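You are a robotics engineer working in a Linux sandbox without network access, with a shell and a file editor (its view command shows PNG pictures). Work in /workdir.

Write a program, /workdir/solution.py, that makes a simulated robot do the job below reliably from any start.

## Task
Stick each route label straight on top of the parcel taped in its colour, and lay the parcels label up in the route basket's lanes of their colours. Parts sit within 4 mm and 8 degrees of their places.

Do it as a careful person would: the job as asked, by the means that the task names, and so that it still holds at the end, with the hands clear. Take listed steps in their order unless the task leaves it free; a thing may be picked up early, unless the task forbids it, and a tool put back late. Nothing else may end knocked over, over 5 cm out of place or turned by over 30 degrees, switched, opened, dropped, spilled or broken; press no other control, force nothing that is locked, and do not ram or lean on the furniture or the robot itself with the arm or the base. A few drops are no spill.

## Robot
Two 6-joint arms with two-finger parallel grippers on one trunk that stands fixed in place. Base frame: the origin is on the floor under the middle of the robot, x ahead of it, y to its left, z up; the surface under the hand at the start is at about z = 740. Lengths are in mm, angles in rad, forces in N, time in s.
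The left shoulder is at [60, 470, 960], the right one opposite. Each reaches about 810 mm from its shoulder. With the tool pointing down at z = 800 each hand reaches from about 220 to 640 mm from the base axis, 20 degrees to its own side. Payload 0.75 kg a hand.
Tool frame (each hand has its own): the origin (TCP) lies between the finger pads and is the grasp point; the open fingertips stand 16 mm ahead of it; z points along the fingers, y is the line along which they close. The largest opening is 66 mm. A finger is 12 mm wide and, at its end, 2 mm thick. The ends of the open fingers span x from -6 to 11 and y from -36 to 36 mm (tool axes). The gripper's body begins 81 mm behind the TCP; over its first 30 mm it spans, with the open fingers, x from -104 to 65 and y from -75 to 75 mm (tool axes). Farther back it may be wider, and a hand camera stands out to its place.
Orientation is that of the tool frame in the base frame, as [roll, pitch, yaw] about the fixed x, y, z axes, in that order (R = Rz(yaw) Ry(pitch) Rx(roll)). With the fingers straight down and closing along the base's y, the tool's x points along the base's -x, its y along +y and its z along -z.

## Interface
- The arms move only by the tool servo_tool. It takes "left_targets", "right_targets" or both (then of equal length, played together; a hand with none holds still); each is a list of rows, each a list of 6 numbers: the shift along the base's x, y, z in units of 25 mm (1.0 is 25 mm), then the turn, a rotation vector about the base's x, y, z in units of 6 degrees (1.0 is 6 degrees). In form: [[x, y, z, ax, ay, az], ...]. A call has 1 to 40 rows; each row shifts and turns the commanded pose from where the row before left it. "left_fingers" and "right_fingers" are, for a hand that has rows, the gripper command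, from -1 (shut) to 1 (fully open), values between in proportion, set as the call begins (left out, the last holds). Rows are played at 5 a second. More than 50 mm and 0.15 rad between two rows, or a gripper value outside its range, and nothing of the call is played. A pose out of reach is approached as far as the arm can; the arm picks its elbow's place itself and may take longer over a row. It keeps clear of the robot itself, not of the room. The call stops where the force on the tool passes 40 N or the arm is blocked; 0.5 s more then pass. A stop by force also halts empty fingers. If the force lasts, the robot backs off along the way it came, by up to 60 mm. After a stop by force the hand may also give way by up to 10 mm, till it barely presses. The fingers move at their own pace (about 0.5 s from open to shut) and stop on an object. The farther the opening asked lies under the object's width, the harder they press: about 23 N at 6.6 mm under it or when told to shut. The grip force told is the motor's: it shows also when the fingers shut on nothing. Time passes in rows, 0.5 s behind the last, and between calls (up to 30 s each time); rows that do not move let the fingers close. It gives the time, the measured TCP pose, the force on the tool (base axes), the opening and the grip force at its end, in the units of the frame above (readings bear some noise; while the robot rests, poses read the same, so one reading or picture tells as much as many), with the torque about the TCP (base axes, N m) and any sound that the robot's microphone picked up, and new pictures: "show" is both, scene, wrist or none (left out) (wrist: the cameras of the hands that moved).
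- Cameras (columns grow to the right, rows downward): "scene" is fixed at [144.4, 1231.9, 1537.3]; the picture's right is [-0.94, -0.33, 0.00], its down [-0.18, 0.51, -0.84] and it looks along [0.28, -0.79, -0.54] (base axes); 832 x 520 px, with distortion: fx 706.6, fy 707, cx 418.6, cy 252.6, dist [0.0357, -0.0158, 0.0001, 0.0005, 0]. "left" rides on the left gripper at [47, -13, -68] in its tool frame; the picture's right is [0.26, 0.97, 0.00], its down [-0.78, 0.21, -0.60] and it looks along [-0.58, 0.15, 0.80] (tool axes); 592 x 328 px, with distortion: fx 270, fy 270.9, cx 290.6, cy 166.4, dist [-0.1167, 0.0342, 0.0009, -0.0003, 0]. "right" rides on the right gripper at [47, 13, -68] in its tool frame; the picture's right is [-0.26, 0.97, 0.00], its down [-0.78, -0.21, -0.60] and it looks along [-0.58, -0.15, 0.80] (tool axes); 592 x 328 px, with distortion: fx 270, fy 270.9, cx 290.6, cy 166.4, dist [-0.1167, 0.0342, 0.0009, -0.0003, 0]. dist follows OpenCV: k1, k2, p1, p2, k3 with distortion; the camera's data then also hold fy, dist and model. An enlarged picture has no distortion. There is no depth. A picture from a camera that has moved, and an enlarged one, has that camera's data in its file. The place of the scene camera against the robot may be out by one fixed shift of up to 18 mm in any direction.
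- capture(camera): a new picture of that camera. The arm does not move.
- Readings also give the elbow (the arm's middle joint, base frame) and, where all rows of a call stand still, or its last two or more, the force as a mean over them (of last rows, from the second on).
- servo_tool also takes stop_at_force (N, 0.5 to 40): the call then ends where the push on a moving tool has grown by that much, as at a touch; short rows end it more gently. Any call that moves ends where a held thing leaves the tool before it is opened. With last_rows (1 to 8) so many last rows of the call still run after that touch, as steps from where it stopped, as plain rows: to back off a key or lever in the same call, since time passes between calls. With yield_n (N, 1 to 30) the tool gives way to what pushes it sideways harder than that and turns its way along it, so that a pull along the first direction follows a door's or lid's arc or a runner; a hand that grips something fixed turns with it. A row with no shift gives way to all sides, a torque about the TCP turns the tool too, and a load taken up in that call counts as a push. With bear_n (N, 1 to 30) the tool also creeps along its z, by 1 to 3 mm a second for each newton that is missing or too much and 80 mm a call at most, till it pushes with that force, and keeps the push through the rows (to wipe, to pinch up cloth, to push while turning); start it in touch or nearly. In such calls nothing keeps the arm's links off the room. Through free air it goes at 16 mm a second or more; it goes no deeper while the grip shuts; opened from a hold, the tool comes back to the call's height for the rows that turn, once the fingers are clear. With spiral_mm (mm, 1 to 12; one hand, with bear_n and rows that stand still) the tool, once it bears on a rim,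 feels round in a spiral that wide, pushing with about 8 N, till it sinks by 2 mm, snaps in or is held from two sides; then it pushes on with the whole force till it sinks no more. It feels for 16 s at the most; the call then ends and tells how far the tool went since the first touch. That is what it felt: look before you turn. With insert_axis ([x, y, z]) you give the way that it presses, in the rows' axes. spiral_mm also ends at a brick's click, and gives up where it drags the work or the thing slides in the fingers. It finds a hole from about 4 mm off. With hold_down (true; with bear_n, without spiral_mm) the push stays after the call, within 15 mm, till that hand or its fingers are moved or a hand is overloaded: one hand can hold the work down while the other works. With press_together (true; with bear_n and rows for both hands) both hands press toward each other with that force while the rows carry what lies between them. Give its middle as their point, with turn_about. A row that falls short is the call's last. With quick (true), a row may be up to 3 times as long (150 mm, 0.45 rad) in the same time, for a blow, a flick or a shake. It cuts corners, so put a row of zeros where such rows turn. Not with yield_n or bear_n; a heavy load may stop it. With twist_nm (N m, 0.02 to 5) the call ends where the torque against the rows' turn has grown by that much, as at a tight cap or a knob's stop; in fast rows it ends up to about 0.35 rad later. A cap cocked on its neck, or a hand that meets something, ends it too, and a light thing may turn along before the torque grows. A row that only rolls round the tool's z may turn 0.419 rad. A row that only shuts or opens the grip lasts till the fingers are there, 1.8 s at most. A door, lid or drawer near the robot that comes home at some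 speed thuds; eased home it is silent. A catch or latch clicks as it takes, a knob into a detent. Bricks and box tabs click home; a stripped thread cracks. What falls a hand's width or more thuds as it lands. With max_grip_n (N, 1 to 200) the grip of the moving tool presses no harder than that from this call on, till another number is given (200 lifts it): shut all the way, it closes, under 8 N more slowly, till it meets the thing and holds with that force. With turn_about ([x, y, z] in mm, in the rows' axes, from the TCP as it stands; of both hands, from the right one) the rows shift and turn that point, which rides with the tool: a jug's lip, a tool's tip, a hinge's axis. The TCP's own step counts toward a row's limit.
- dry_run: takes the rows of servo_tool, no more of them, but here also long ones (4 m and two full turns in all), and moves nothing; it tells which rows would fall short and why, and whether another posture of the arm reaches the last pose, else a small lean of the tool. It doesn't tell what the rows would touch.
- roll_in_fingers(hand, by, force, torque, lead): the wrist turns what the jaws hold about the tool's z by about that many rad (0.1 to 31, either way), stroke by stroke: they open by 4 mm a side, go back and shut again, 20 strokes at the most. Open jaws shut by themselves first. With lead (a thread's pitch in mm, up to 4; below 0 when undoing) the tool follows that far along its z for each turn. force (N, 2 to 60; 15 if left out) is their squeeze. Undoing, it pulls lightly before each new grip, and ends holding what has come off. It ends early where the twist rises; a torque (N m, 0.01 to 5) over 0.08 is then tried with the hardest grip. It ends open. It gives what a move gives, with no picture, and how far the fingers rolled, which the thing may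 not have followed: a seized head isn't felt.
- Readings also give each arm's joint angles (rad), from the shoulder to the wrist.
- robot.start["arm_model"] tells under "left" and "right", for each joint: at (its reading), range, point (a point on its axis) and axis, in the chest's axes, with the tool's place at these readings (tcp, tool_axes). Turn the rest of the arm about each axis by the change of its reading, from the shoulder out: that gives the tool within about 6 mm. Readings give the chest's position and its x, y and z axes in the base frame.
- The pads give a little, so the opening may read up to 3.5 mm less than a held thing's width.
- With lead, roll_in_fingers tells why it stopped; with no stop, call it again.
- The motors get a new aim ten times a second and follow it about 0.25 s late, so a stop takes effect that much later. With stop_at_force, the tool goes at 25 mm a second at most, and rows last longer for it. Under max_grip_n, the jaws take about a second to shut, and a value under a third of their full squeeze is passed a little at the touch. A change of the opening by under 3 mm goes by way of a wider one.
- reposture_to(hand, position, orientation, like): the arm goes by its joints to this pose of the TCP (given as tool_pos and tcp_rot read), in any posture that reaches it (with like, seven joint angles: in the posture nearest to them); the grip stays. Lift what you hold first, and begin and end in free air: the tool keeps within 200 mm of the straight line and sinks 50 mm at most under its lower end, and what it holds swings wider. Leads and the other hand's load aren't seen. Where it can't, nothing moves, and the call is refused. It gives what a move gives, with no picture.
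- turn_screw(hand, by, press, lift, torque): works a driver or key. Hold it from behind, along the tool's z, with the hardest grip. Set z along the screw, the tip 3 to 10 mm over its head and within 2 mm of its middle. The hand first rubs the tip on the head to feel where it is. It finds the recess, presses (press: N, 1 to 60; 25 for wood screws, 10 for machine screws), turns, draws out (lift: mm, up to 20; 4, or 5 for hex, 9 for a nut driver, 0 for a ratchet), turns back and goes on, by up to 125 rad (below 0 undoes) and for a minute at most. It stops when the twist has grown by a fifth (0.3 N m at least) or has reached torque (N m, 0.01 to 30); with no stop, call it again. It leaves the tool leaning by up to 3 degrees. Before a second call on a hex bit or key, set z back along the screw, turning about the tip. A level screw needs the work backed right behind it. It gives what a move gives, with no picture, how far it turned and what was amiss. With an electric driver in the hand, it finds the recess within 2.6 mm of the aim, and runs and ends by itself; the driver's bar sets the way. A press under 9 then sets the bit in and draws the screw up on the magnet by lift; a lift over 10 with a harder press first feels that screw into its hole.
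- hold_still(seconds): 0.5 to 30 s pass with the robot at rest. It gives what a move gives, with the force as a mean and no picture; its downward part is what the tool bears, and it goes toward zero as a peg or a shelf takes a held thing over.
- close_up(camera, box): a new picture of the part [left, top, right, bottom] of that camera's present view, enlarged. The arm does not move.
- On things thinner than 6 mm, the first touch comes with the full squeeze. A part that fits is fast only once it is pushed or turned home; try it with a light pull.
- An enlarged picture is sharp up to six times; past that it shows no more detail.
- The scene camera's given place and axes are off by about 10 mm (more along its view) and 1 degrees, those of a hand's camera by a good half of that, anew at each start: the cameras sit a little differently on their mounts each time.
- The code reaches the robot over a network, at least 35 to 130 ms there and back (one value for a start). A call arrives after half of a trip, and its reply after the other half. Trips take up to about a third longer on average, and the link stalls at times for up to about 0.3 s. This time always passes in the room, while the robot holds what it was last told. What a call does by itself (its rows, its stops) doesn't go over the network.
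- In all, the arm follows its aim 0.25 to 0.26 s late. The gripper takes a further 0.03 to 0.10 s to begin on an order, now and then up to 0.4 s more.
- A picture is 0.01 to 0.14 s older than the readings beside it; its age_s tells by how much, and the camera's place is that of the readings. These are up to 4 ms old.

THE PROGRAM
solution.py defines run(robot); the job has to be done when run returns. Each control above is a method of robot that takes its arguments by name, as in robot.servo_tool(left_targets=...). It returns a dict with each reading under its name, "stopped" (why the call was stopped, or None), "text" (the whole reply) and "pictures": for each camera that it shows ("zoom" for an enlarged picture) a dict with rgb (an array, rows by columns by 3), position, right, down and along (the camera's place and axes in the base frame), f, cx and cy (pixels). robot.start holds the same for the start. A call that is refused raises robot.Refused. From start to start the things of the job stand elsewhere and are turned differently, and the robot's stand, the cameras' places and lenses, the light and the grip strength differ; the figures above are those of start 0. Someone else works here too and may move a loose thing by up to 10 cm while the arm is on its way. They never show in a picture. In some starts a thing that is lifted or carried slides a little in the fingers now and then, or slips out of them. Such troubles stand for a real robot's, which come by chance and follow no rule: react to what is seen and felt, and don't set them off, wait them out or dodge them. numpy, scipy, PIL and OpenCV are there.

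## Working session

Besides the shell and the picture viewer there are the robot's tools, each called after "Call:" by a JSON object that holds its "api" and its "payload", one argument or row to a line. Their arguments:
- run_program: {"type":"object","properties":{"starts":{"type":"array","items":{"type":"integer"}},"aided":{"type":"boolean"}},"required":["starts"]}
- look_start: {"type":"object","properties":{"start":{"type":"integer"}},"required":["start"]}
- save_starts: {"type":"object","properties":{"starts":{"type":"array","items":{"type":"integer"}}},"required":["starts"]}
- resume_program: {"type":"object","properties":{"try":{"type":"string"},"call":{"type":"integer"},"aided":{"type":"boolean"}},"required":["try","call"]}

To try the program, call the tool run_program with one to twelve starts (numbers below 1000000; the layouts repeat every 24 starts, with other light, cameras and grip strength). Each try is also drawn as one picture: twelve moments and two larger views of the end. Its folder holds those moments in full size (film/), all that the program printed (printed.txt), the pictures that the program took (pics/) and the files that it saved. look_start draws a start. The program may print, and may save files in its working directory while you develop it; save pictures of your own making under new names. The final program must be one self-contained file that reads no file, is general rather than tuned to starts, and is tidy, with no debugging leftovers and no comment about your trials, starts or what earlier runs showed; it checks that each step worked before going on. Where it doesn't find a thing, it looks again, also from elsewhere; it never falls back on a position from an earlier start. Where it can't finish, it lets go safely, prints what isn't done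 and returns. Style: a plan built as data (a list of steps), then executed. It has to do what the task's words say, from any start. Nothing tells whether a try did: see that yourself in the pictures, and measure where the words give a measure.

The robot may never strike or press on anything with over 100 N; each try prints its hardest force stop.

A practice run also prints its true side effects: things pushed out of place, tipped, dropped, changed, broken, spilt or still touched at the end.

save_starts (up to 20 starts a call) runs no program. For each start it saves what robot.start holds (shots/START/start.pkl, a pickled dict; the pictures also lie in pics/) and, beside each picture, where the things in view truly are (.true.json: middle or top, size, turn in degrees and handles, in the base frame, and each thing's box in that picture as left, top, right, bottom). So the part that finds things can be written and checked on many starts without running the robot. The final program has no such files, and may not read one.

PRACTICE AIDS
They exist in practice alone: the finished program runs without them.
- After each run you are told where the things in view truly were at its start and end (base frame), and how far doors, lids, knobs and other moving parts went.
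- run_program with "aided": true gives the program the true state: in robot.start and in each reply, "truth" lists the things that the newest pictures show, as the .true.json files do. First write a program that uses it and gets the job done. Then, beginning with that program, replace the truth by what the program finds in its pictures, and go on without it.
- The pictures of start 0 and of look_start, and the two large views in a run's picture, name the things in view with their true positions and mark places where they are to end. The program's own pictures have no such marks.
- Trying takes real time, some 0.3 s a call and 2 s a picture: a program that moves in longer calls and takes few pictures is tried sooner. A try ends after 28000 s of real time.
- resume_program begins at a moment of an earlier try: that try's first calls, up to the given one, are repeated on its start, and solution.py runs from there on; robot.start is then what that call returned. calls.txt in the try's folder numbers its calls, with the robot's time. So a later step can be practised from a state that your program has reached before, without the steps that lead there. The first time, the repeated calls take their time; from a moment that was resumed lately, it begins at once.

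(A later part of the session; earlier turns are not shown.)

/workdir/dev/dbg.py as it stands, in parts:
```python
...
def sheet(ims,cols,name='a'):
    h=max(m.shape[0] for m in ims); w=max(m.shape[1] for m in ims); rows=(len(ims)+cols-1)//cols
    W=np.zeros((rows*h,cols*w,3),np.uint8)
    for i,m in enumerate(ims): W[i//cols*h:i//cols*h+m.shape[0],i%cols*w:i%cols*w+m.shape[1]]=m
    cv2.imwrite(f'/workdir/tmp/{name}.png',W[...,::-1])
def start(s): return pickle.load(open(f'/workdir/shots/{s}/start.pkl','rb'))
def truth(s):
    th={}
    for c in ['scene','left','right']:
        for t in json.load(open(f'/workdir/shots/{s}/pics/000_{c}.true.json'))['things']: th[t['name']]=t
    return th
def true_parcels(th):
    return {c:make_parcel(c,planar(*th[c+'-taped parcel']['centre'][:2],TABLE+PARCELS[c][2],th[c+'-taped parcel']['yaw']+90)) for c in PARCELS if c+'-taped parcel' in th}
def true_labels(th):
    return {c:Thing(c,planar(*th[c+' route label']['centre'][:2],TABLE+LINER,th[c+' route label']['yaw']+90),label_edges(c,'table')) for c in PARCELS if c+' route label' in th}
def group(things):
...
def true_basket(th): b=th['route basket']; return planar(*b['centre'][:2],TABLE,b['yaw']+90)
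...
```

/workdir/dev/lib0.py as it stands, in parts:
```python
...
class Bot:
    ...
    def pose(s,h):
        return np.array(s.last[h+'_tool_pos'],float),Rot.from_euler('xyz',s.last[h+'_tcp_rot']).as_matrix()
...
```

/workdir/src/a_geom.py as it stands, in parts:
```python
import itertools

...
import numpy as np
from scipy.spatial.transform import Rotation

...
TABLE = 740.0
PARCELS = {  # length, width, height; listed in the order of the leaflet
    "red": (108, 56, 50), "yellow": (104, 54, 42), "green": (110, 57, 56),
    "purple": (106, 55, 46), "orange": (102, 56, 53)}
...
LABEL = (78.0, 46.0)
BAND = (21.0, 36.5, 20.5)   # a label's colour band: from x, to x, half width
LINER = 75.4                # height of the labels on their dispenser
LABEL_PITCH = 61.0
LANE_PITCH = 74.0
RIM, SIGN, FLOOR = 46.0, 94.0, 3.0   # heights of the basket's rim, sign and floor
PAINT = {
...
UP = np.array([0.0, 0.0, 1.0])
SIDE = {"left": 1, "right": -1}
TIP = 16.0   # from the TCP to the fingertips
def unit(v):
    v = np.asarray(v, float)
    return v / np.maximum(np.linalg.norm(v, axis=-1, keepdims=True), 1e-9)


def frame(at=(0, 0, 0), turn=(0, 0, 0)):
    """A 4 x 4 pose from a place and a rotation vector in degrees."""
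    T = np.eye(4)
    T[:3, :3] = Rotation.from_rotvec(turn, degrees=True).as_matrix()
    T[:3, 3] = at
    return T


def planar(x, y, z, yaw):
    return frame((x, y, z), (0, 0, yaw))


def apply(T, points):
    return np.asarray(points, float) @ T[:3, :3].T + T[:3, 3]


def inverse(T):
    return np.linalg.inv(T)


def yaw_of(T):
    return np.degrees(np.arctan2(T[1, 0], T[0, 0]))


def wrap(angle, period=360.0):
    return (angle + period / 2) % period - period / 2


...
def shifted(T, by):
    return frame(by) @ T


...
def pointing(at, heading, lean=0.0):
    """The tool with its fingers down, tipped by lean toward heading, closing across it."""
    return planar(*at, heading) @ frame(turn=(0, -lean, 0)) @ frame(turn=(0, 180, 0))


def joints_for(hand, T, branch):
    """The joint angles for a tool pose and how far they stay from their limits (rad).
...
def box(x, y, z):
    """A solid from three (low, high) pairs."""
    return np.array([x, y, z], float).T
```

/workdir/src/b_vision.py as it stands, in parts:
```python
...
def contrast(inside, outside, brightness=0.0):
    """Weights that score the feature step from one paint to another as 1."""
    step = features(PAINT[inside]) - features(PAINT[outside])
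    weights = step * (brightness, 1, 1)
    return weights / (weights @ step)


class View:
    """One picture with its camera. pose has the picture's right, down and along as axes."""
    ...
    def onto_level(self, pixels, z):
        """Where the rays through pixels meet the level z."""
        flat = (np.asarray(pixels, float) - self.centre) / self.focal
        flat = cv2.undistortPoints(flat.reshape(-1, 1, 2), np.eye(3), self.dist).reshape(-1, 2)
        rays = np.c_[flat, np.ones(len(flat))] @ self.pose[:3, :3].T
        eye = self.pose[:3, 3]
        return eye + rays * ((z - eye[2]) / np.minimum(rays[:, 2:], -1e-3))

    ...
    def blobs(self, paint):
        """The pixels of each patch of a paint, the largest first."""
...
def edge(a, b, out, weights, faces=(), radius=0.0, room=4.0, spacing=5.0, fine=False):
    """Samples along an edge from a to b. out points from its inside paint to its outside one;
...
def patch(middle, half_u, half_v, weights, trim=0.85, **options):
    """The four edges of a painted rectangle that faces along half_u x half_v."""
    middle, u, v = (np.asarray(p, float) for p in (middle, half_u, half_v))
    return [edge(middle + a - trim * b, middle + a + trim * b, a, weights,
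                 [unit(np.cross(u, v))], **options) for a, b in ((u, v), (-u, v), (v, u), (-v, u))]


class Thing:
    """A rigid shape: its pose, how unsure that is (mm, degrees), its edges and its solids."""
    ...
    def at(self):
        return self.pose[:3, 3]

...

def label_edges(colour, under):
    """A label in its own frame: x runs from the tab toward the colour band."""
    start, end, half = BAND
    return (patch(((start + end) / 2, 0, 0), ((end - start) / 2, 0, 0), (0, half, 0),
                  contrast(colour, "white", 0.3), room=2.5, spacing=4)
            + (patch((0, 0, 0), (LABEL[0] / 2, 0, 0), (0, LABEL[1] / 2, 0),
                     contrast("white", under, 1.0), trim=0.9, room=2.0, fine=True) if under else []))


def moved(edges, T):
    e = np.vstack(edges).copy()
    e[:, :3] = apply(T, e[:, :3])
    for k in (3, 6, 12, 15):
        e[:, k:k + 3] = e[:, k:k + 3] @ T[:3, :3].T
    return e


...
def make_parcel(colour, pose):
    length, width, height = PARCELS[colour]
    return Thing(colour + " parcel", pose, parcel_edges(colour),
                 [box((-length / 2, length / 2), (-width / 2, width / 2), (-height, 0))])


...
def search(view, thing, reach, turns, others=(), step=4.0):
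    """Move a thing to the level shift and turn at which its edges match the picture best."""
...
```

View /workdir/tmp/a.png

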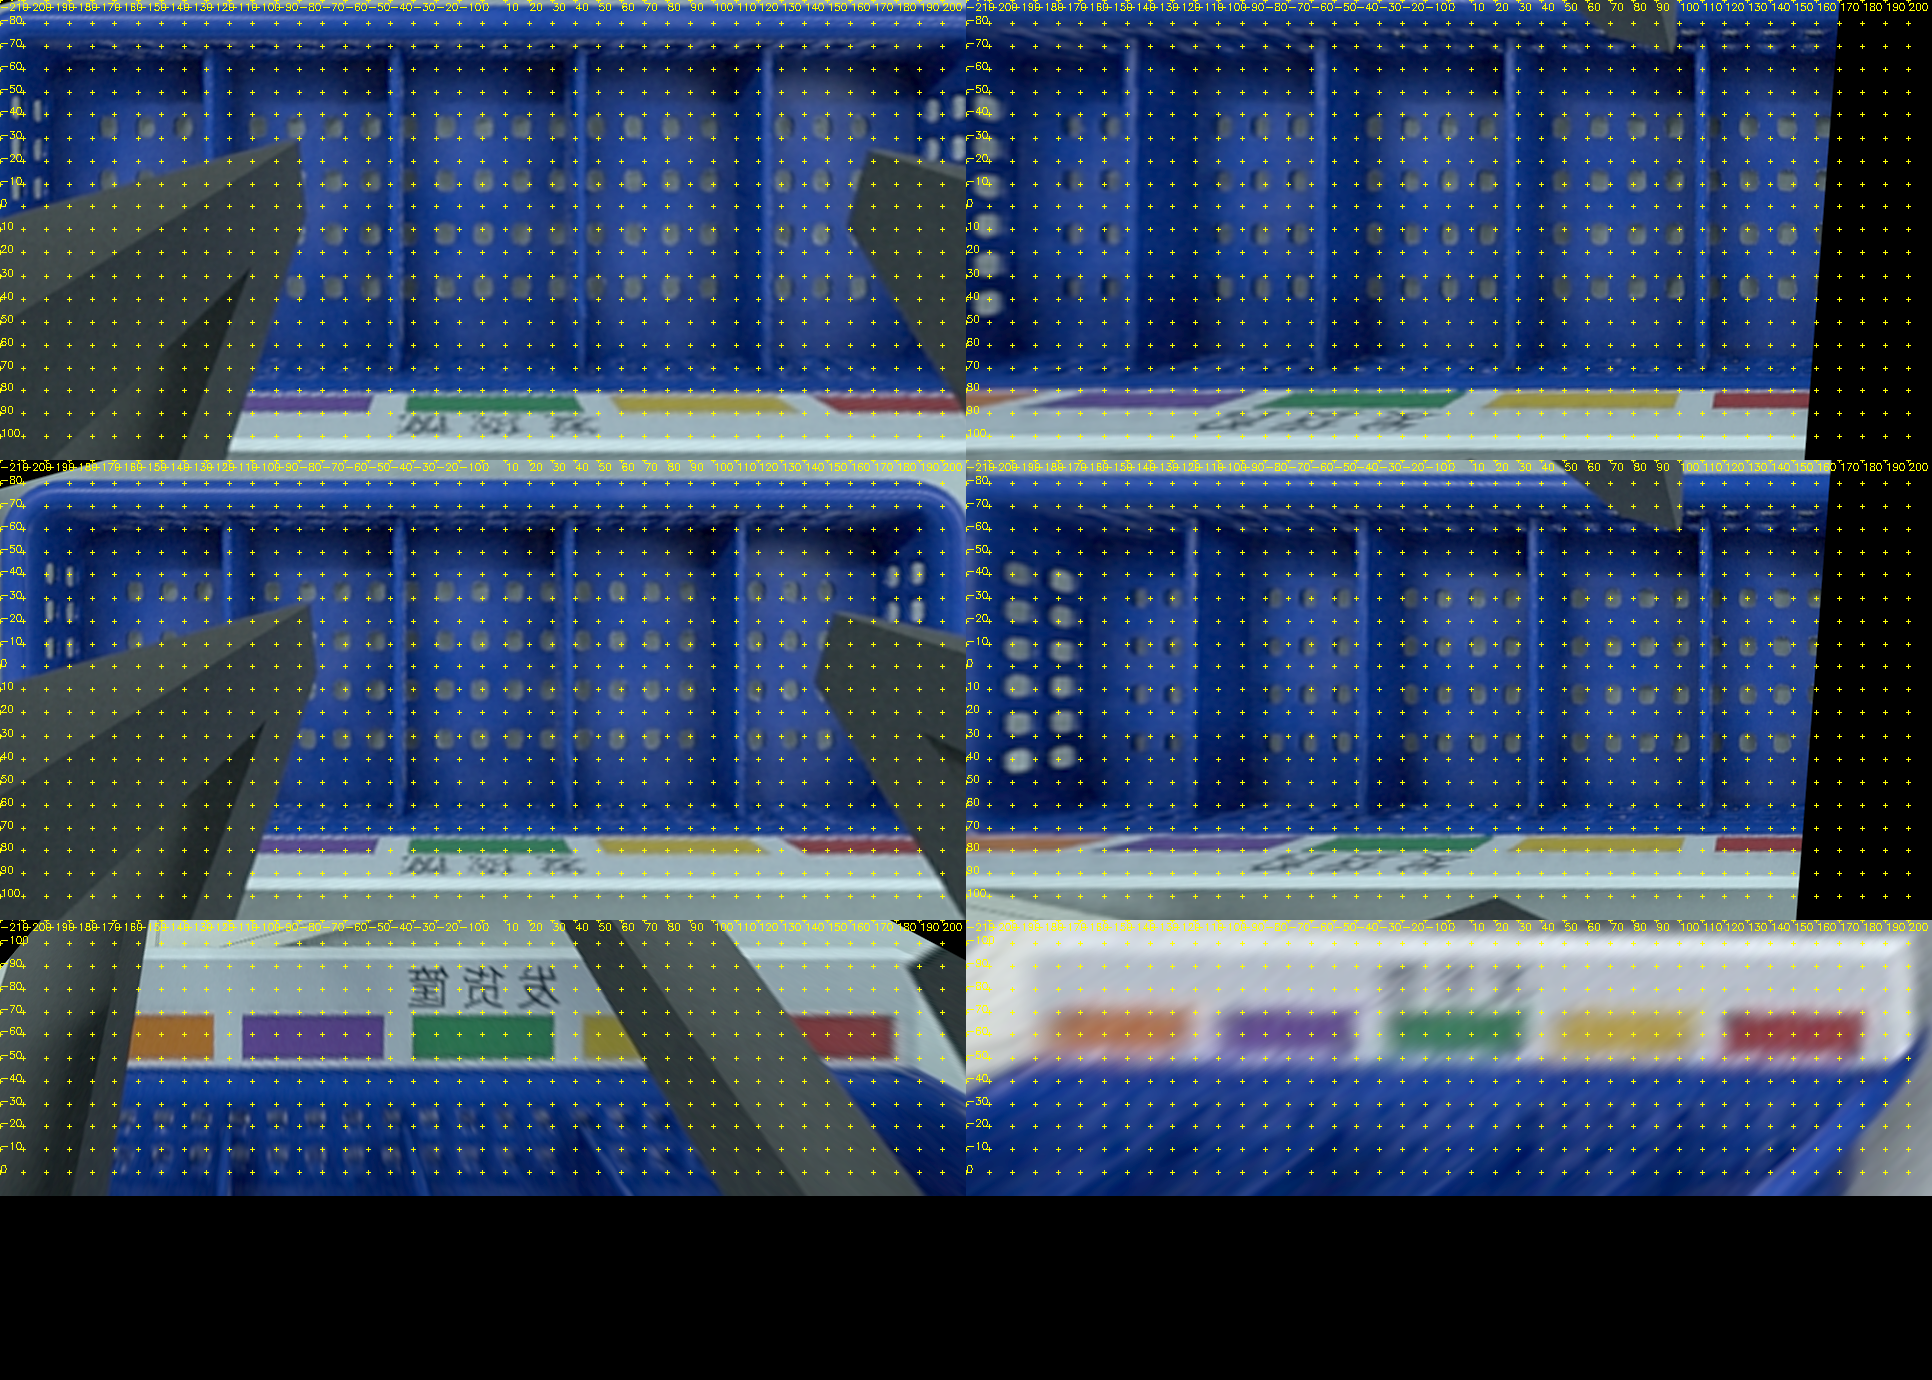

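```bash
cd /workdir/dev && python3 - <<'E'
from dbg import *
L=pickle.load(open('/workdir/runs/005_start3/log.pkl','rb'))
ims=[np.uint8(255*(L[i]['pic']['rgb']/255)**.7) for i in (5,7,9)]
p=start(14)['pictures']['scene']['rgb'][120:284,300:596]; ims.append(cv2.resize(np.uint8(255*(p/255)**.7),None,fx=2,fy=2,interpolation=cv2.INTER_CUBIC))
sheet(ims,2)
for s in range(24):
    th=truth(s)
    if 'leaflet' in th: print(s,th['leaflet']['centre'],th['leaflet']['yaw'],th['route basket']['centre'])
names={}
for s in range(24):
    for k,t in truth(s).items():
        if 'parcel' not in k and 'label' not in k and 'basket' not in k and k!='leaflet' and abs(t['centre'][1])<760: names.setdefault(k,[]).append((s,t['centre'],t['size']))
for k,v in names.items(): print(k,v[0][2],[(a,int(b[0]),int(b[1])) for a,b,c in v])
E
```

```text
1 [788.0, 239.0, 873.0] -86.0 [527.0, 318.0, 787.0]
10 [801.0, 179.0, 873.0] -87.0 [550.0, 348.0, 787.0]
track roller [28.0, 28.0, 144.0] [(2, 525, -528), (19, 525, -578)]
brake roller [28.0, 28.0, 144.0] [(2, 525, -565), (19, 525, -615)]
roller rest [216.0, 90.0, 12.0] [(2, 525, -568), (19, 525, -618)]
```

View /workdir/tmp/a.png

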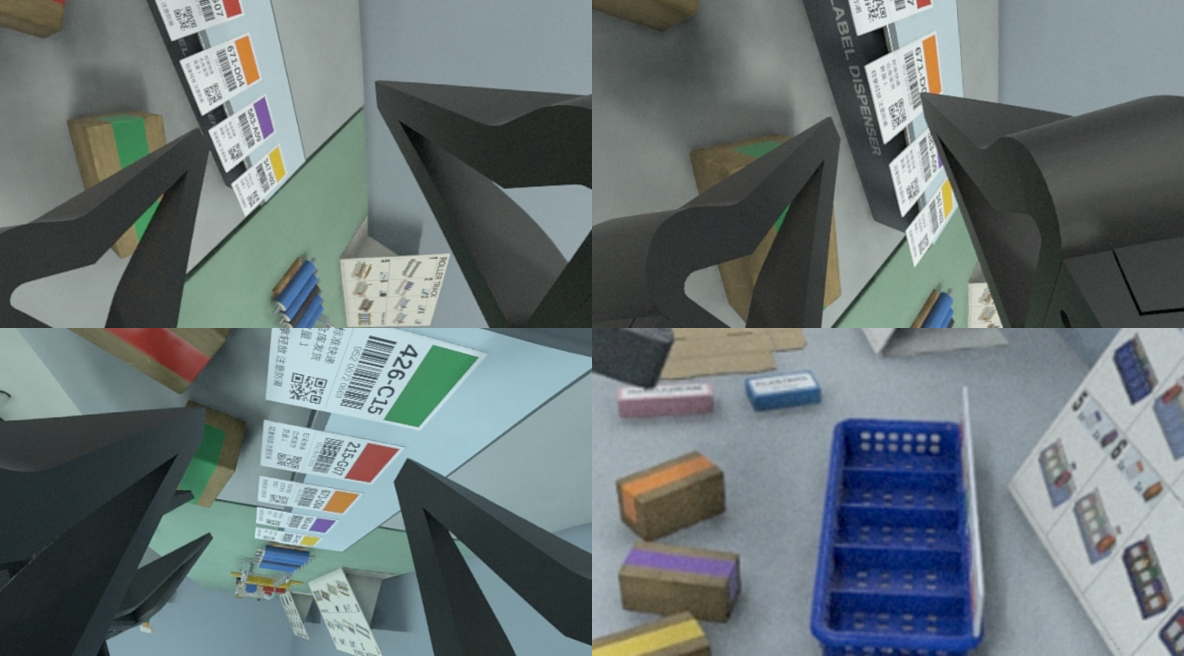

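```bash
cd /workdir/src && python3 - <<'E'
s=open('a_geom.py').read()
s=s.replace('''BAND = (21.0, 36.5, 20.5)   # a label's colour band: from x, to x, half width''','''BAND = (18.8, 37.0, 21.0)   # a label's colour band: from x, to x, half width''')
s=s.replace("RIM, SIGN, FLOOR = 46.0, 94.0, 3.0","RIM, SIGN, FLOOR = 44.0, 94.0, 2.5")
open('a_geom.py','w').write(s)
E
cat > c_models.py <<'E'
# ---------------------------------------------------------------- basket, dispenser and hand

def lane_offset(colour):
    return (2 - list(PARCELS).index(colour)) * LANE_PITCH


def make_basket(pose):
    """The basket about the middle of its underside, x toward its sign."""
    edges, blue, dividers = [], contrast("blue", "table"), np.arange(-1.5, 2) * LANE_PITCH
    corner = [(54 + 20 * np.cos(a), 176.4 + 20 * np.sin(a)) for a in np.radians([0, 30, 60, 90])]
    for sx, sy in itertools.product((1, -1), repeat=2):
        ring = np.array([(74, 0), *corner, (0, 196.4)][sx > 0:]) * (sx, sy)
        for a, b in zip(ring, ring[1:]):
            out = unit(np.cross((*(b - a), 0), UP)) * sx * sy
            edges.append(edge((*a, 38.7), (*b, 38.7), out, blue, [UP, out - 0.35 * UP], 4.4, room=8))
        edges.append(edge((62 * sx, 0, 1), (62 * sx, 170 * sy, 1), (sx, 0, -1), blue,
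                          [(sx, 0, -0.35)], room=8, spacing=12, fine=True))
    for colour in PARCELS:
        edges += patch((67.5, lane_offset(colour), 58.5), (0, 0, 9.9), (0, 30.5, 0),
                       contrast(colour, "white", 0.3))
    for x, y in itertools.product(np.arange(-3, 4, 2) * 11.63, np.arange(-10, 11) * 16.31):
        if np.abs(y - dividers).min() > 7:
            edges += patch((x, y, 2), (4.4, 0, 0), (0, 4, 0), contrast("table", "blue"), room=3,
                           spacing=9, fine=True)
    walls = [box((-78, -64), (-200, 200), (0, RIM)), box((64, 78), (-200, 200), (0, RIM)),
             box((-78, 78), (-200, -186), (0, RIM)), box((-78, 78), (186, 200), (0, RIM)),
             box((67, 72), (-192, 192), (0, SIGN))]
    return Thing("basket", pose, edges,
                 walls + [box((-66, 66), (y - 2, y + 2), (0, 30)) for y in dividers])


def make_dispenser(pose, slots):
    """The dispenser about the middle of its row of labels, x away from their tabs.
    slots tells how far along y the label of each colour lies."""
    dark, liner = contrast("dark", "table", 1.0) * (1, 0, 0), contrast("liner", "dark", 1.0)
    tab, back, half = contrast("white", "table", 1.0), -LABEL[0] / 2, LABEL[1] / 2
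    edges = []
    for colour, y in slots.items():
        edges += [moved(label_edges(colour), frame((0, y, 0))),
                  edge((back, y - half + 2, 0), (back, y + half - 2, 0), (-1, 0, 0), tab, [UP], room=2.5)]
        edges += [edge((back + 2, y + s * half, 0), (-16, y + s * half, 0), (0, s, 0), tab, [UP], room=2)
                  for s in (1, -1)]
    for y in np.arange(-150, 151, 5):
        if all(abs(y - slot) > half + 2 for slot in slots.values()):
            edges.append(edge((-7, y - 2, 0), (-7, y + 2, 0), (-1, 0, 0), liner, [UP], fine=True))
    edges += patch((36.5, 0, 0), (43.5, 0, 0), (0, 152, 0), liner, room=3, spacing=10, fine=True)[::2]
    for s in (1, -1):
        edges += [edge((-5, -152, 0), (78, -152, 0), (0, -1, 0), liner, [UP], room=3, spacing=10, fine=True)
                  if s > 0 else
                  edge((-14, -150, -LINER), (-14, 150, -LINER), (-1, 0, -1), dark, [(-1, 0, 0)], spacing=12),
                  edge((-12, 155 * s, -LINER), (82, 155 * s, -LINER), (0, s, -1), dark, [(0, s, 0)], spacing=12)]
        edges += [edge((x, 155 * s, -LINER + 3), (x, 155 * s, -4), (out, s, 0), dark,
                       [(out, 0, 0), (0, s, 0)], spacing=10) for x, out in ((-14, -1), (84, 1))]
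    dispenser = Thing("dispenser", pose, edges, [box((-14, 84), (-155, 155), (-LINER, -1))])
    dispenser.solids += [box((back, -14), (y - half, y + half), (-1, 0)) for y in slots.values()]
    return dispenser


def make_fingers(width):
    """The edges of both fingers that the hand's own camera sees, in the tool frame."""
    edges, dark = [], contrast("dark", "table", 1.0) * (1, 0, 0)
    for s in (1, -1):
        outer, inner = np.array([7.3, s * (width / 2 + 2.5), TIP]), np.array([-2.3, s * width / 2, TIP])
        for start, slope, out in ((outer, np.array([0.21, 0.42 * s, -1]), (1, s, 0)),
                                  (inner, np.array([-0.35, 0.09 * s, -1]), (-1, -s, 0))):
            edges.append(edge(start + 1.5 * slope, start + 28 * slope, out, dark, spacing=1.5, room=3))
        edges.append(edge(inner + (1, 0, 0), inner + (8, 0, 0), (0, -s, 0.1), dark, spacing=0.8, room=3))
    return Thing("fingers", np.eye(4), edges, doubt=np.zeros(6))


def finger_section(width, side, back):
    """The corners of a finger's cross-section, so far back from its tip."""
    xs = (max(-2.3 - 0.38 * back, -30), min(7.3 + 0.25 * back, 27))
    ys = (width / 2, width / 2 + min(2.5 + 0.43 * back, 30))
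    return np.array([(x, side * y, TIP - back) for x in xs for y in ys])


HAND_BODY = [box((-43, 27), (-75, 75), (-97, -73)), box((-120, -30), (-22, 22), (-135, -93)),
             box((27, 65), (-30, 30), (-100, -68)), box((-35, 35), (-35, 35), (-230, -97))]


def hand_points(width):
    """Points all over a hand with its fingers that far open, in the tool frame."""
    points = []
    for side, back in itertools.product((1, -1), [0, 5, 10, 16, 23, 31, 40, 50, 62, 75]):
        corners = finger_section(width, side, back)
        points += [corners, (corners[:2] + corners[2:]) / 2]
    for low, high in HAND_BODY:
        grid = np.array(list(itertools.product(
            *(np.linspace(a, b, int((b - a) / 16) + 2) for a, b in zip(low, high)))))
        points.append(grid[((grid == low) | (grid == high)).sum(1) >= 2])
    return np.vstack(points)


def solid_points(solid, spacing=12.0):
    """Points along the edges of a solid."""
    grid = np.array(list(itertools.product(
        *(np.linspace(a, b, int((b - a) / spacing) + 2) for a, b in solid.T))))
    return grid[((grid == solid[0]) | (grid == solid[1])).sum(1) >= 2]


def clearance(points, things):
    """How near the points come to any of the things (mm; below 0 inside one)."""
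    least = 1000.0
    for thing in things:
        local = apply(inverse(thing.pose), points)
        for low, high in thing.solids:
            gaps = np.maximum(low - local, local - high)
            least = min(least, (np.linalg.norm(np.maximum(gaps, 0), axis=1) + np.minimum(gaps.max(1), 0)).min())
    return least
E
python3 - <<'E'
s=open('/workdir/src/b_vision.py').read()
old=s[s.index('def label_edges'):s.index('def moved')]
new='''def label_edges(colour):
    """A label's colour band, in the label's frame: x runs from the tab toward the band."""
    start, end, half = BAND
    return patch(((start + end) / 2, 0, 0), ((end - start) / 2, 0, 0), (0, half, 0),
                 contrast(colour, "white", 0.3), room=2.5, spacing=4)


'''
open('/workdir/src/b_vision.py','w').write(s.replace(old,new))
s=open('/workdir/dev/dbg.py').read()
s=s.replace("label_edges(c,'table')","label_edges(c)")
s+='''
ORDER=['green','red','orange','purple','yellow']
def true_dispenser(th):
    d=th['label dispenser']; T=planar(*d['centre'][:2],TABLE+LINER,d['yaw']+90)@frame((-35,0,0))
    return make_dispenser(T,{c:(2-i)*61. for i,c in enumerate(ORDER)})
'''
open('/workdir/dev/dbg.py','w').write(s)
E
cd ../dev; cat > t13.py <<'E'
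from dbg import *
# lane feasibility
for s in range(24):
    th=truth(s); B=make_basket(true_basket(th)); out=[]
    for c in PARCELS:
        L,W,H=PARCELS[c]; P=B.pose@frame((0,lane_offset(c),FLOOR+H)); yaw=wrap(yaw_of(P),180); P=planar(*P[:3,3],yaw)
        pts=hand_points(W+6); best=None
        for hand in SIDE:
          for flip in (0,180):
            for lean in range(0,56,5):
              for off in (0,-10,-20,-30,-38):
                G=pointing((off,0,-18),0,lean)@frame((0,0,-TIP),(0,0,flip)); T=P@G
                m=min(joints_for(hand,shifted(T,(0,0,dz)),1)[1] for dz in (0,55))
                if m<.05: continue
                cl=clearance(apply(T,pts),[B])
                if cl<3: continue
                cost=lean+.7*abs(off)+10*(flip>0)+30*(hand=='right')
                if best is None or cost<best[0]: best=(cost,hand[0],flip,lean,off,round(m,2),round(cl))
        out.append(str(best[1:]).replace(' ','').replace("'",'').replace('np.float64','') if best else 'NONE')
    print(s,np.round(B.at[:2]),round(yaw_of(B.pose)),' '.join(o for o in out if not o.startswith('(l,0,0,0,')))
E
python3 t13.py
```

```text
0 [578. 290.] 11 NONE NONE NONE NONE
1 [527. 318.] -6 NONE NONE NONE NONE
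2 [561. 411.] -171 NONE NONE NONE NONE
3 [527. 320.] 8 NONE NONE NONE NONE
4 [559. 297.] 161 NONE NONE NONE NONE
5 [611. 295.] -3 NONE NONE NONE NONE
6 [506. 315.] -4 NONE NONE NONE NONE
7 [559. 351.] 3 NONE NONE NONE NONE
8 [571. 201.] -5 NONE NONE NONE NONE
9 [608. 366.] -17 NONE NONE NONE NONE
10 [550. 348.] 172 NONE NONE NONE NONE
11 [573. 210.] -178 NONE NONE NONE NONE
12 [530. 306.] -179 NONE NONE NONE NONE
13 [570. 196.] 0 NONE NONE NONE NONE
14 [613. 279.] -16 NONE NONE NONE NONE
15 [621. 358.] -15 NONE NONE NONE NONE
16 [624. 400.] 173 NONE NONE NONE NONE
17 [562. 254.] 165 NONE NONE NONE NONE
18 [535. 256.] -2 NONE NONE NONE NONE
19 [542. 330.] 2 NONE NONE NONE NONE
20 [557. 294.] -5 NONE NONE NONE NONE
21 [520. 339.] -4 NONE NONE NONE NONE
22 [642. 219.] -1 NONE NONE (l,0,15,0,(0.17),9) NONE NONE
23 [543. 270.] 6 NONE NONE NONE NONE
```

```bash
cd /workdir/dev; sed -i 's/G=pointing((off,0,-18),0,lean)/G=pointing((off,0,-15),0,lean)/; s/if cl<3: continue/if cl<1.4: continue/' t13.py; python3 t13.py
cat > t14.py <<'E'
from dbg import *
def pinching(label,hand,pitch,swing,depth=12):
    "tool with its tips depth mm onto the tab"
    return label@frame((-39+depth,0,0))@pointing((0,0,0),0,90-pitch)@frame(turn=(0,0,-90*SIDE[hand]))@frame(turn=(0,swing,0))@frame((0,0,-TIP))
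if __name__=='__main__':
  T=pinching(np.eye(4),'right',38,0); print(T)
  for s in range(24):
    th=truth(s)
    if 'label dispenser' not in th: continue
    D=true_dispenser(th); out=[]
    for i,c in enumerate(ORDER):
        Lb=D.pose@frame((0,(2-i)*61,0)); best=None
        for pitch in (38,):
          for sw in (0,10,-10,20,-20,30,-30,40,-40):
            T=pinching(Lb,'right',pitch,sw); qs=[joints_for('right',shifted(T,d),-1) for d in ((0,0,0),(0,0,75),-50*T[:3,2])]
            m=min(q[1] for q in qs)
            if m>.06 and best is None: best=f'{sw}:{m:.2f} q5={qs[0][0][4]:.1f} q6={qs[0][0][5]:.1f}'
        out.append(best or 'NONE')
    print(s,np.round(D.at[:2]),round(yaw_of(D.pose)),' | '.join(out))
E
python3 t14.py
```

```text
0 [578. 290.] 11 (l,0,20,0,(0.16),2)
1 [527. 318.] -6 
2 [561. 411.] -171 
3 [527. 320.] 8 
4 [559. 297.] 161 
5 [611. 295.] -3 (l,0,5,0,(0.16),3) (l,0,15,0,(0.16),2)
6 [506. 315.] -4 
7 [559. 351.] 3 
8 [571. 201.] -5 (l,0,5,0,(0.09),3) (l,0,20,0,(0.11),2)
9 [608. 366.] -17 
10 [550. 348.] 172 
11 [573. 210.] -178 NONE (l,0,10,0,(0.15),2)
12 [530. 306.] -179 
13 [570. 196.] 0 (l,0,10,0,(0.13),3) (l,0,25,0,(0.06),1)
14 [613. 279.] -16 (l,0,5,0,(0.2),2) (l,0,5,0,(0.08),2)
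15 [621. 358.] -15 (l,0,5,0,(0.17),2)
16 [624. 400.] 173 
17 [562. 254.] 165 
18 [535. 256.] -2 
19 [542. 330.] 2 
20 [557. 294.] -5 
21 [520. 339.] -4 
22 [642. 219.] -1 (l,0,5,0,(0.1),2) (l,0,15,0,(0.17),12) (l,0,25,0,(0.11),2) (l,180,30,-30,(0.06),2)
23 [543. 270.] 6 (l,0,5,0,(0.07),2)
[[ -0.    0.6   0.8 -39.6]
 [  1.    0.    0.    0. ]
 [ -0.    0.8  -0.6   9.9]
 [  0.    0.    0.    1. ]]
0 [ 548. -108.] -12 10:0.12 q5=2.1 q6=-0.9 | 0:0.23 q5=2.1 q6=-1.0 | 0:0.42 q5=2.0 q6=-0.9 | 0:0.56 q5=1.8 q6=-0.8 | 0:0.67 q5=1.7 q6=-0.7
1 [ 500. -129.] 8 0:0.44 q5=1.9 q6=-0.7 | 0:0.56 q5=1.7 q6=-0.7 | 0:0.66 q5=1.5 q6=-0.6 | 0:0.74 q5=1.2 q6=-0.5 | 0:0.77 q5=0.9 q6=-0.5
3 [472. -96.] 3 0:0.33 q5=2.0 q6=-0.9 | 0:0.48 q5=1.9 q6=-0.8 | 0:0.61 q5=1.7 q6=-0.7 | 0:0.71 q5=1.5 q6=-0.7 | 0:0.79 q5=1.3 q6=-0.6
4 [ 568. -133.] 8 0:0.35 q5=2.0 q6=-0.7 | 0:0.47 q5=1.8 q6=-0.6 | 0:0.57 q5=1.5 q6=-0.5 | 0:0.64 q5=1.3 q6=-0.4 | 0:0.69 q5=0.9 q6=-0.4
5 [ 466. -183.] 21 0:0.70 q5=1.3 q6=-0.6 | 0:0.77 q5=1.0 q6=-0.5 | 0:0.71 q5=0.7 q6=-0.5 | 0:0.63 q5=0.4 q6=-0.5 | 0:0.60 q5=0.0 q6=-0.5
6 [ 522. -114.] -17 10:0.12 q5=2.1 q6=-1.0 | 0:0.23 q5=2.1 q6=-1.1 | 0:0.43 q5=2.0 q6=-1.0 | 0:0.57 q5=1.9 q6=-0.9 | 0:0.69 q5=1.7 q6=-0.8
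7 [ 503. -111.] -4 0:0.23 q5=2.1 q6=-1.0 | 0:0.41 q5=2.0 q6=-0.9 | 0:0.55 q5=1.8 q6=-0.8 | 0:0.66 q5=1.6 q6=-0.7 | 0:0.76 q5=1.4 q6=-0.7
8 [ 536. -224.] -2 0:0.50 q5=1.8 q6=-0.7 | 0:0.61 q5=1.6 q6=-0.7 | 0:0.70 q5=1.4 q6=-0.6 | 0:0.78 q5=1.1 q6=-0.5 | 0:0.69 q5=0.8 q6=-0.5
9 [499. -76.] -17 20:0.17 q5=2.1 q6=-0.8 | 0:0.14 q5=2.2 q6=-1.2 | 0:0.37 q5=2.1 q6=-1.1 | 0:0.53 q5=2.0 q6=-1.0 | 0:0.66 q5=1.9 q6=-0.9
10 [548. -83.] -10 20:0.19 q5=2.0 q6=-0.7 | 0:0.17 q5=2.1 q6=-1.0 | 0:0.38 q5=2.0 q6=-0.9 | 0:0.52 q5=1.9 q6=-0.8 | 0:0.64 q5=1.7 q6=-0.7
11 [ 585. -181.] 17 0:0.52 q5=1.6 q6=-0.4 | 0:0.59 q5=1.3 q6=-0.4 | 0:0.64 q5=0.9 q6=-0.3 | 0:0.67 q5=0.5 q6=-0.3 | 0:0.68 q5=0.0 q6=-0.3
12 [492. -92.] -4 0:0.17 q5=2.1 q6=-1.1 | 0:0.38 q5=2.0 q6=-0.9 | 0:0.53 q5=1.9 q6=-0.8 | 0:0.65 q5=1.7 q6=-0.7 | 0:0.75 q5=1.5 q6=-0.7
13 [ 553. -193.] 2 0:0.45 q5=1.9 q6=-0.7 | 0:0.56 q5=1.7 q6=-0.6 | 0:0.65 q5=1.4 q6=-0.5 | 0:0.73 q5=1.1 q6=-0.5 | 0:0.78 q5=0.8 q6=-0.5
14 [ 523. -152.] -20 10:0.22 q5=2.1 q6=-1.0 | 0:0.31 q5=2.1 q6=-1.1 | 0:0.48 q5=2.0 q6=-1.0 | 0:0.62 q5=1.9 q6=-0.9 | 0:0.74 q5=1.7 q6=-0.8
15 [471. -44.] -9 10:0.06 q5=2.2 q6=-1.0 | 0:0.19 q5=2.1 q6=-1.1 | 0:0.40 q5=2.0 q6=-1.0 | 0:0.55 q5=1.9 q6=-0.9 | 0:0.67 q5=1.8 q6=-0.8
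16 [ 546. -146.] 6 0:0.39 q5=1.9 q6=-0.7 | 0:0.52 q5=1.7 q6=-0.6 | 0:0.61 q5=1.5 q6=-0.5 | 0:0.69 q5=1.2 q6=-0.5 | 0:0.75 q5=0.9 q6=-0.4
17 [ 562. -176.] 9 0:0.47 q5=1.8 q6=-0.6 | 0:0.57 q5=1.6 q6=-0.5 | 0:0.64 q5=1.3 q6=-0.4 | 0:0.70 q5=1.0 q6=-0.4 | 0:0.74 q5=0.6 q6=-0.4
18 [ 492. -179.] 1 0:0.49 q5=1.9 q6=-0.8 | 0:0.61 q5=1.7 q6=-0.7 | 0:0.71 q5=1.5 q6=-0.6 | 0:0.79 q5=1.2 q6=-0.6 | 0:0.64 q5=0.9 q6=-0.6
20 [ 403. -113.] 6 0:0.48 q5=1.9 q6=-0.9 | 0:0.61 q5=1.8 q6=-0.8 | 0:0.72 q5=1.6 q6=-0.8 | 0:0.78 q5=1.4 q6=-0.7 | 0:0.59 q5=1.2 q6=-0.7
21 [ 511. -114.] 14 0:0.46 q5=1.8 q6=-0.6 | 0:0.56 q5=1.6 q6=-0.6 | 0:0.65 q5=1.4 q6=-0.5 | 0:0.71 q5=1.1 q6=-0.4 | 0:0.76 q5=0.7 q6=-0.4
22 [ 544. -194.] -1 0:0.43 q5=1.9 q6=-0.8 | 0:0.55 q5=1.7 q6=-0.7 | 0:0.65 q5=1.5 q6=-0.6 | 0:0.73 q5=1.2 q6=-0.5 | 0:0.77 q5=0.9 q6=-0.5
23 [ 517. -130.] 4 0:0.38 q5=2.0 q6=-0.8 | 0:0.51 q5=1.8 q6=-0.7 | 0:0.62 q5=1.6 q6=-0.6 | 0:0.71 q5=1.3 q6=-0.6 | 0:0.78 q5=1.1 q6=-0.5
```

```bash
cd /workdir/src && python3 - <<'E'
s=open('c_models.py').read()
old=s[s.index("    edges += patch((36.5, 0, 0)"):s.index("    dispenser = Thing(")]
new='''    edges += [edge((80, -150, 0), (80, 150, 0), (1, 0, 0), liner, [UP], room=3, spacing=10, fine=True),
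              edge((-14, -150, -LINER), (-14, 150, -LINER), (-1, 0, -1), dark, [(-1, 0, 0)], spacing=12)]
    for s in (1, -1):
        edges += [edge((-5, 152 * s, 0), (78, 152 * s, 0), (0, s, 0), liner, [UP], room=3, spacing=10),
                  edge((-12, 155 * s, -LINER), (82, 155 * s, -LINER), (0, s, -1), dark, [(0, s, 0)], spacing=12)]
        edges += [edge((x, 155 * s, 3 - LINER), (x, 155 * s, -4), (out, s, 0), dark,
                       [(out, 0, 0), (0, s, 0)], spacing=10) for x, out in ((-14, -1), (84, 1))]
'''
s=s.replace(old,new)
s=s.replace('''    for colour in PARCELS:
        edges += patch((67.5''','''    edges.append(edge((67.5, -176, RIM), (67.5, 176, RIM), (-1, 0, -1), contrast("white", "blue"),
                      [(-1, 0, 1)], spacing=12))
    for colour in PARCELS:
        edges += patch((67.5''')
open('c_models.py','w').write(s)
E
cat > d_find.py <<'E'
# ---------------------------------------------------------------- finding things anywhere in a picture

def on_bench(point):
    return 150 < point[0] < 850 and abs(point[1]) < 800


def spread_of(points):
    """The middle, the long way (degrees) and the length of level points."""
    middle, sides, turn = cv2.minAreaRect(points[:, :2].astype(np.float32))
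    return np.array(middle), turn + 90 * (sides[1] > sides[0]), max(sides)


def parcel_guesses(view, colour):
    level = TABLE + PARCELS[colour][2]
    for blob in view.blobs(colour):
        middle, yaw, length = spread_of(view.onto_level(blob, level))
        if on_bench(middle) and 35 < length < 230:
            yield make_parcel(colour, planar(*middle, level, yaw)), 36, np.arange(-30, 31, 7.5)


def basket_guesses(view):
    for blob in view.blobs("blue")[:2]:
        middle, yaw, length = spread_of(view.onto_level(blob, TABLE + 30))
        if on_bench(middle) and length > 200:
            for turn in (90, -90):
                yield make_basket(planar(*middle, TABLE, yaw + turn)), 56, np.arange(-12, 13, 2)


def dispenser_guesses(view):
    """Rows of five evenly spaced spots, one of each colour."""
    spots = [np.array([view.onto_level(blob, TABLE + LINER).mean(0) for blob in view.blobs(colour)])
             for colour in PARCELS]
    if not all(len(found) for found in spots):
        return
    offsets, rows = np.arange(2, -3, -1) * LABEL_PITCH, []
    for a, b in itertools.permutations(np.vstack(spots), 2):
        if a[1] > b[1] and on_bench(a) and abs(np.linalg.norm(a - b) - 4 * LABEL_PITCH) < 24:
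            misses = np.array([cdist(found, np.linspace(a, b, 5)).min(0) for found in spots])
            order = linear_sum_assignment(misses)
            pose = planar(*(a + b) / 2, np.degrees(np.arctan2(b[0] - a[0], a[1] - b[1])))
            rows.append((misses[order].max(), pose @ frame((-np.mean(BAND[:2]), 0, 0)), offsets[order[1]]))
    for miss, pose, slots in sorted(rows, key=lambda row: row[0])[:3]:
        if miss < 16:
            yield make_dispenser(pose, dict(zip(PARCELS, slots))), 12, (-3, 0, 3)


def best_guess(view, guesses, others=()):
    """The guess that fits the picture best, if it fits well. The camera is left as it was."""
    fitted = []
    for thing, reach, turns in guesses:
        search(view, thing, reach, turns, others)
        fit(copy.copy(view), [thing], others)
        if thing.match > 0.5 and thing.found >= 35:
            fitted.append(thing)
    return max(fitted, key=lambda thing: thing.match * thing.found, default=None)
E
sed -i 's/^import itertools/import copy\nimport itertools/; s/^from scipy.spatial.transform import Rotation/from scipy.optimize import linear_sum_assignment\nfrom scipy.spatial.distance import cdist\nfrom scipy.spatial.transform import Rotation/' a_geom.py
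cd ../dev; sed -i 's/\[a-c\]_/[a-d]_/' dbg.py
cat > t15.py <<'E'
from dbg import *
import time
for s in (map(int,sys.argv[1:]) if sys.argv[1:] else range(24)):
    t0=time.time(); v=View(start(s)['pictures']['scene']); th=truth(s); out=[]; tp=true_parcels(th)
    def rep(n,t,T,per):
        if t is None: out.append(f'{n}:NONE'); return
        d=t.at-T.at if T is not None else np.zeros(3); a=wrap(yaw_of(t.pose)-yaw_of(T.pose),per) if T is not None else 0
        out.append(f'{n}({d[0]:.0f},{d[1]:.0f},{a:.0f})m{t.match*100:.0f}/{t.found}')
    rep('B',best_guess(v,basket_guesses(v)),make_basket(true_basket(th)),360)
    d=best_guess(v,dispenser_guesses(v)); rep('D',d,true_dispenser(th) if 'label dispenser' in th else None,360)
    if d is not None: out[-1]+=''
    for c in PARCELS: rep(c[0],best_guess(v,parcel_guesses(v,c)),tp.get(c),180)
    print(s,' '.join(out),f'{time.time()-t0:.1f}s')
E
python3 t15.py
```

```text
0 B(14,-0,0)m89/336 D:NONE r(18,-27,1)m100/110 y(17,-14,0)m100/113 g(21,-22,0)m94/122 p(15,-17,1)m85/99 o(18,-16,1)m94/98 2.1s
1 B(22,-6,-2)m54/239 D:NONE r(22,5,-2)m93/97 y(30,-12,-2)m72/81 g:NONE p(24,-4,-1)m94/110 o(26,-7,-1)m75/90 1.8s
2 B(7,28,1)m77/100 D(0,0,0)m69/213 r:NONE y:NONE g:NONE p(10,26,1)m68/80 o:NONE 1.9s
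3 B(-7,13,1)m70/250 D:NONE r(6,9,1)m100/110 y:NONE g(9,9,1)m92/120 p:NONE o(1,10,1)m72/86 1.8s
4 B(0,6,0)m100/332 D(7,8,-0)m97/274 r(7,-15,1)m100/110 y(-3,3,0)m100/91 g(8,-17,0)m94/105 p(4,-2,1)m93/101 o(4,-2,-0)m98/108 1.9s
5 B(-1,-6,0)m99/335 D(-0,-5,0)m97/278 r(8,-21,-0)m82/90 y(4,-10,0)m100/113 g(4,-19,-0)m100/130 p(4,-7,0)m100/117 o(6,-15,-1)m79/95 2.9s
6 B(-7,4,1)m76/282 D(3,4,1)m94/269 r(-4,11,1)m98/117 y:NONE g(13,8,1)m100/130 p(-2,-3,0)m56/66 o:NONE 2.8s
7 B(-8,8,-0)m98/548 D(-1,11,-1)m89/275 r(2,6,-1)m100/110 y(5,11,-0)m100/91 g(-1,2,-0)m100/130 p(3,13,-0)m94/103 o(1,3,-0)m100/110 2.8s
8 B(-16,-8,-0)m98/389 D(-17,-7,0)m83/257 r(-11,-15,-0)m97/107 y(-17,-6,-1)m100/113 g(-10,-15,-0)m100/130 p(-15,-0,0)m90/105 o(-14,-10,0)m86/103 3.1s
9 B(14,17,2)m98/449 D(35,13,1)m90/277 r(30,-2,2)m100/120 y(4,4,2)m99/112 g(25,-5,2)m100/130 p(20,5,2)m96/112 o(41,142,-77)m93/112 2.4s
10 B(-24,15,1)m68/191 D:NONE r:NONE y(-13,50,2)m100/113 g(-7,31,1)m95/123 p(-18,35,1)m91/107 o(-13,42,1)m100/110 2.0s
11 B(4,4,-0)m88/191 D(5,13,-0)m87/244 r(18,-20,-1)m92/110 y(19,-8,-1)m100/105 g(13,-13,-1)m96/125 p(12,2,-0)m85/99 o(16,-12,-0)m88/97 2.4s
12 B(-0,13,0)m93/296 D(8,7,0)m88/270 r(1,-7,1)m90/108 y(-5,7,1)m100/100 g(4,-9,2)m91/107 p(0,4,2)m85/93 o(-1,6,1)m100/104 2.6s
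13 B(-26,16,-1)m92/391 D(-28,17,-0)m95/269 r(-32,8,-1)m100/120 y(-30,15,-0)m100/100 g(-35,15,1)m77/100 p(-33,15,1)m70/76 o(-30,17,1)m80/83 2.6s
14 B(-4,-1,0)m88/207 D(-1,-2,0)m94/255 r(-3,10,1)m95/114 y(-8,5,-1)m70/74 g(-7,15,-1)m70/83 p(-8,10,-2)m78/91 o(-3,34,-0)m92/111 2.4s
15 B(0,-20,-1)m94/327 D(-14,-16,-1)m83/257 r(8,-34,-2)m100/120 y(17,-22,-1)m100/113 g(1,-43,-1)m100/130 p(5,-22,-1)m100/117 o(11,-30,-1)m100/120 2.1s
16 B:NONE D:NONE r(-0,-17,-1)m100/120 y(1,-6,-0)m100/100 g(2,-11,-0)m96/125 p(-0,-9,-0)m99/116 o(-1,-6,1)m93/112 1.7s
17 B(-12,-22,-1)m98/164 D:NONE r(-13,-42,-0)m100/120 y(-6,-26,-1)m100/113 g(-9,-44,-1)m100/130 p(-11,-32,-0)m90/98 o(-39,104,-70)m100/120 1.5s
18 B(-19,-11,-0)m97/453 D(-14,-9,-0)m97/273 r(-13,-25,-0)m98/117 y(-20,-12,-0)m100/113 g(-13,-24,0)m95/123 p(-13,-14,-1)m90/98 o(-16,-14,-0)m100/120 2.1s
19 B(19,9,0)m55/206 D(0,0,0)m89/276 r(23,21,0)m69/83 y:NONE g(21,14,-0)m94/111 p(19,9,-0)m100/104 o:NONE 1.6s
20 B(13,-16,-1)m58/235 D:NONE r(12,-22,0)m80/96 y:NONE g(10,-10,-1)m97/126 p(9,-26,0)m83/90 o:NONE 1.4s
21 B(-26,-27,-1)m97/367 D(-34,-24,-1)m98/276 r(-30,-35,0)m93/102 y(-23,-29,-1)m100/113 g(-29,-34,-1)m100/130 p(-27,-23,0)m67/70 o(-24,-28,-1)m85/94 2.4s
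22 B(32,4,-1)m70/251 D(22,-7,-0)m89/272 r(30,8,0)m84/101 y:NONE g(27,20,-1)m92/120 p:NONE o:NONE 1.7s
23 B(14,-6,-0)m95/456 D(22,-3,-1)m88/271 r(30,-17,-2)m96/115 y(32,-6,-1)m96/109 g(25,-15,-0)m100/130 p(27,-8,-0)m100/117 o(33,-8,-1)m95/114 2.4s
```

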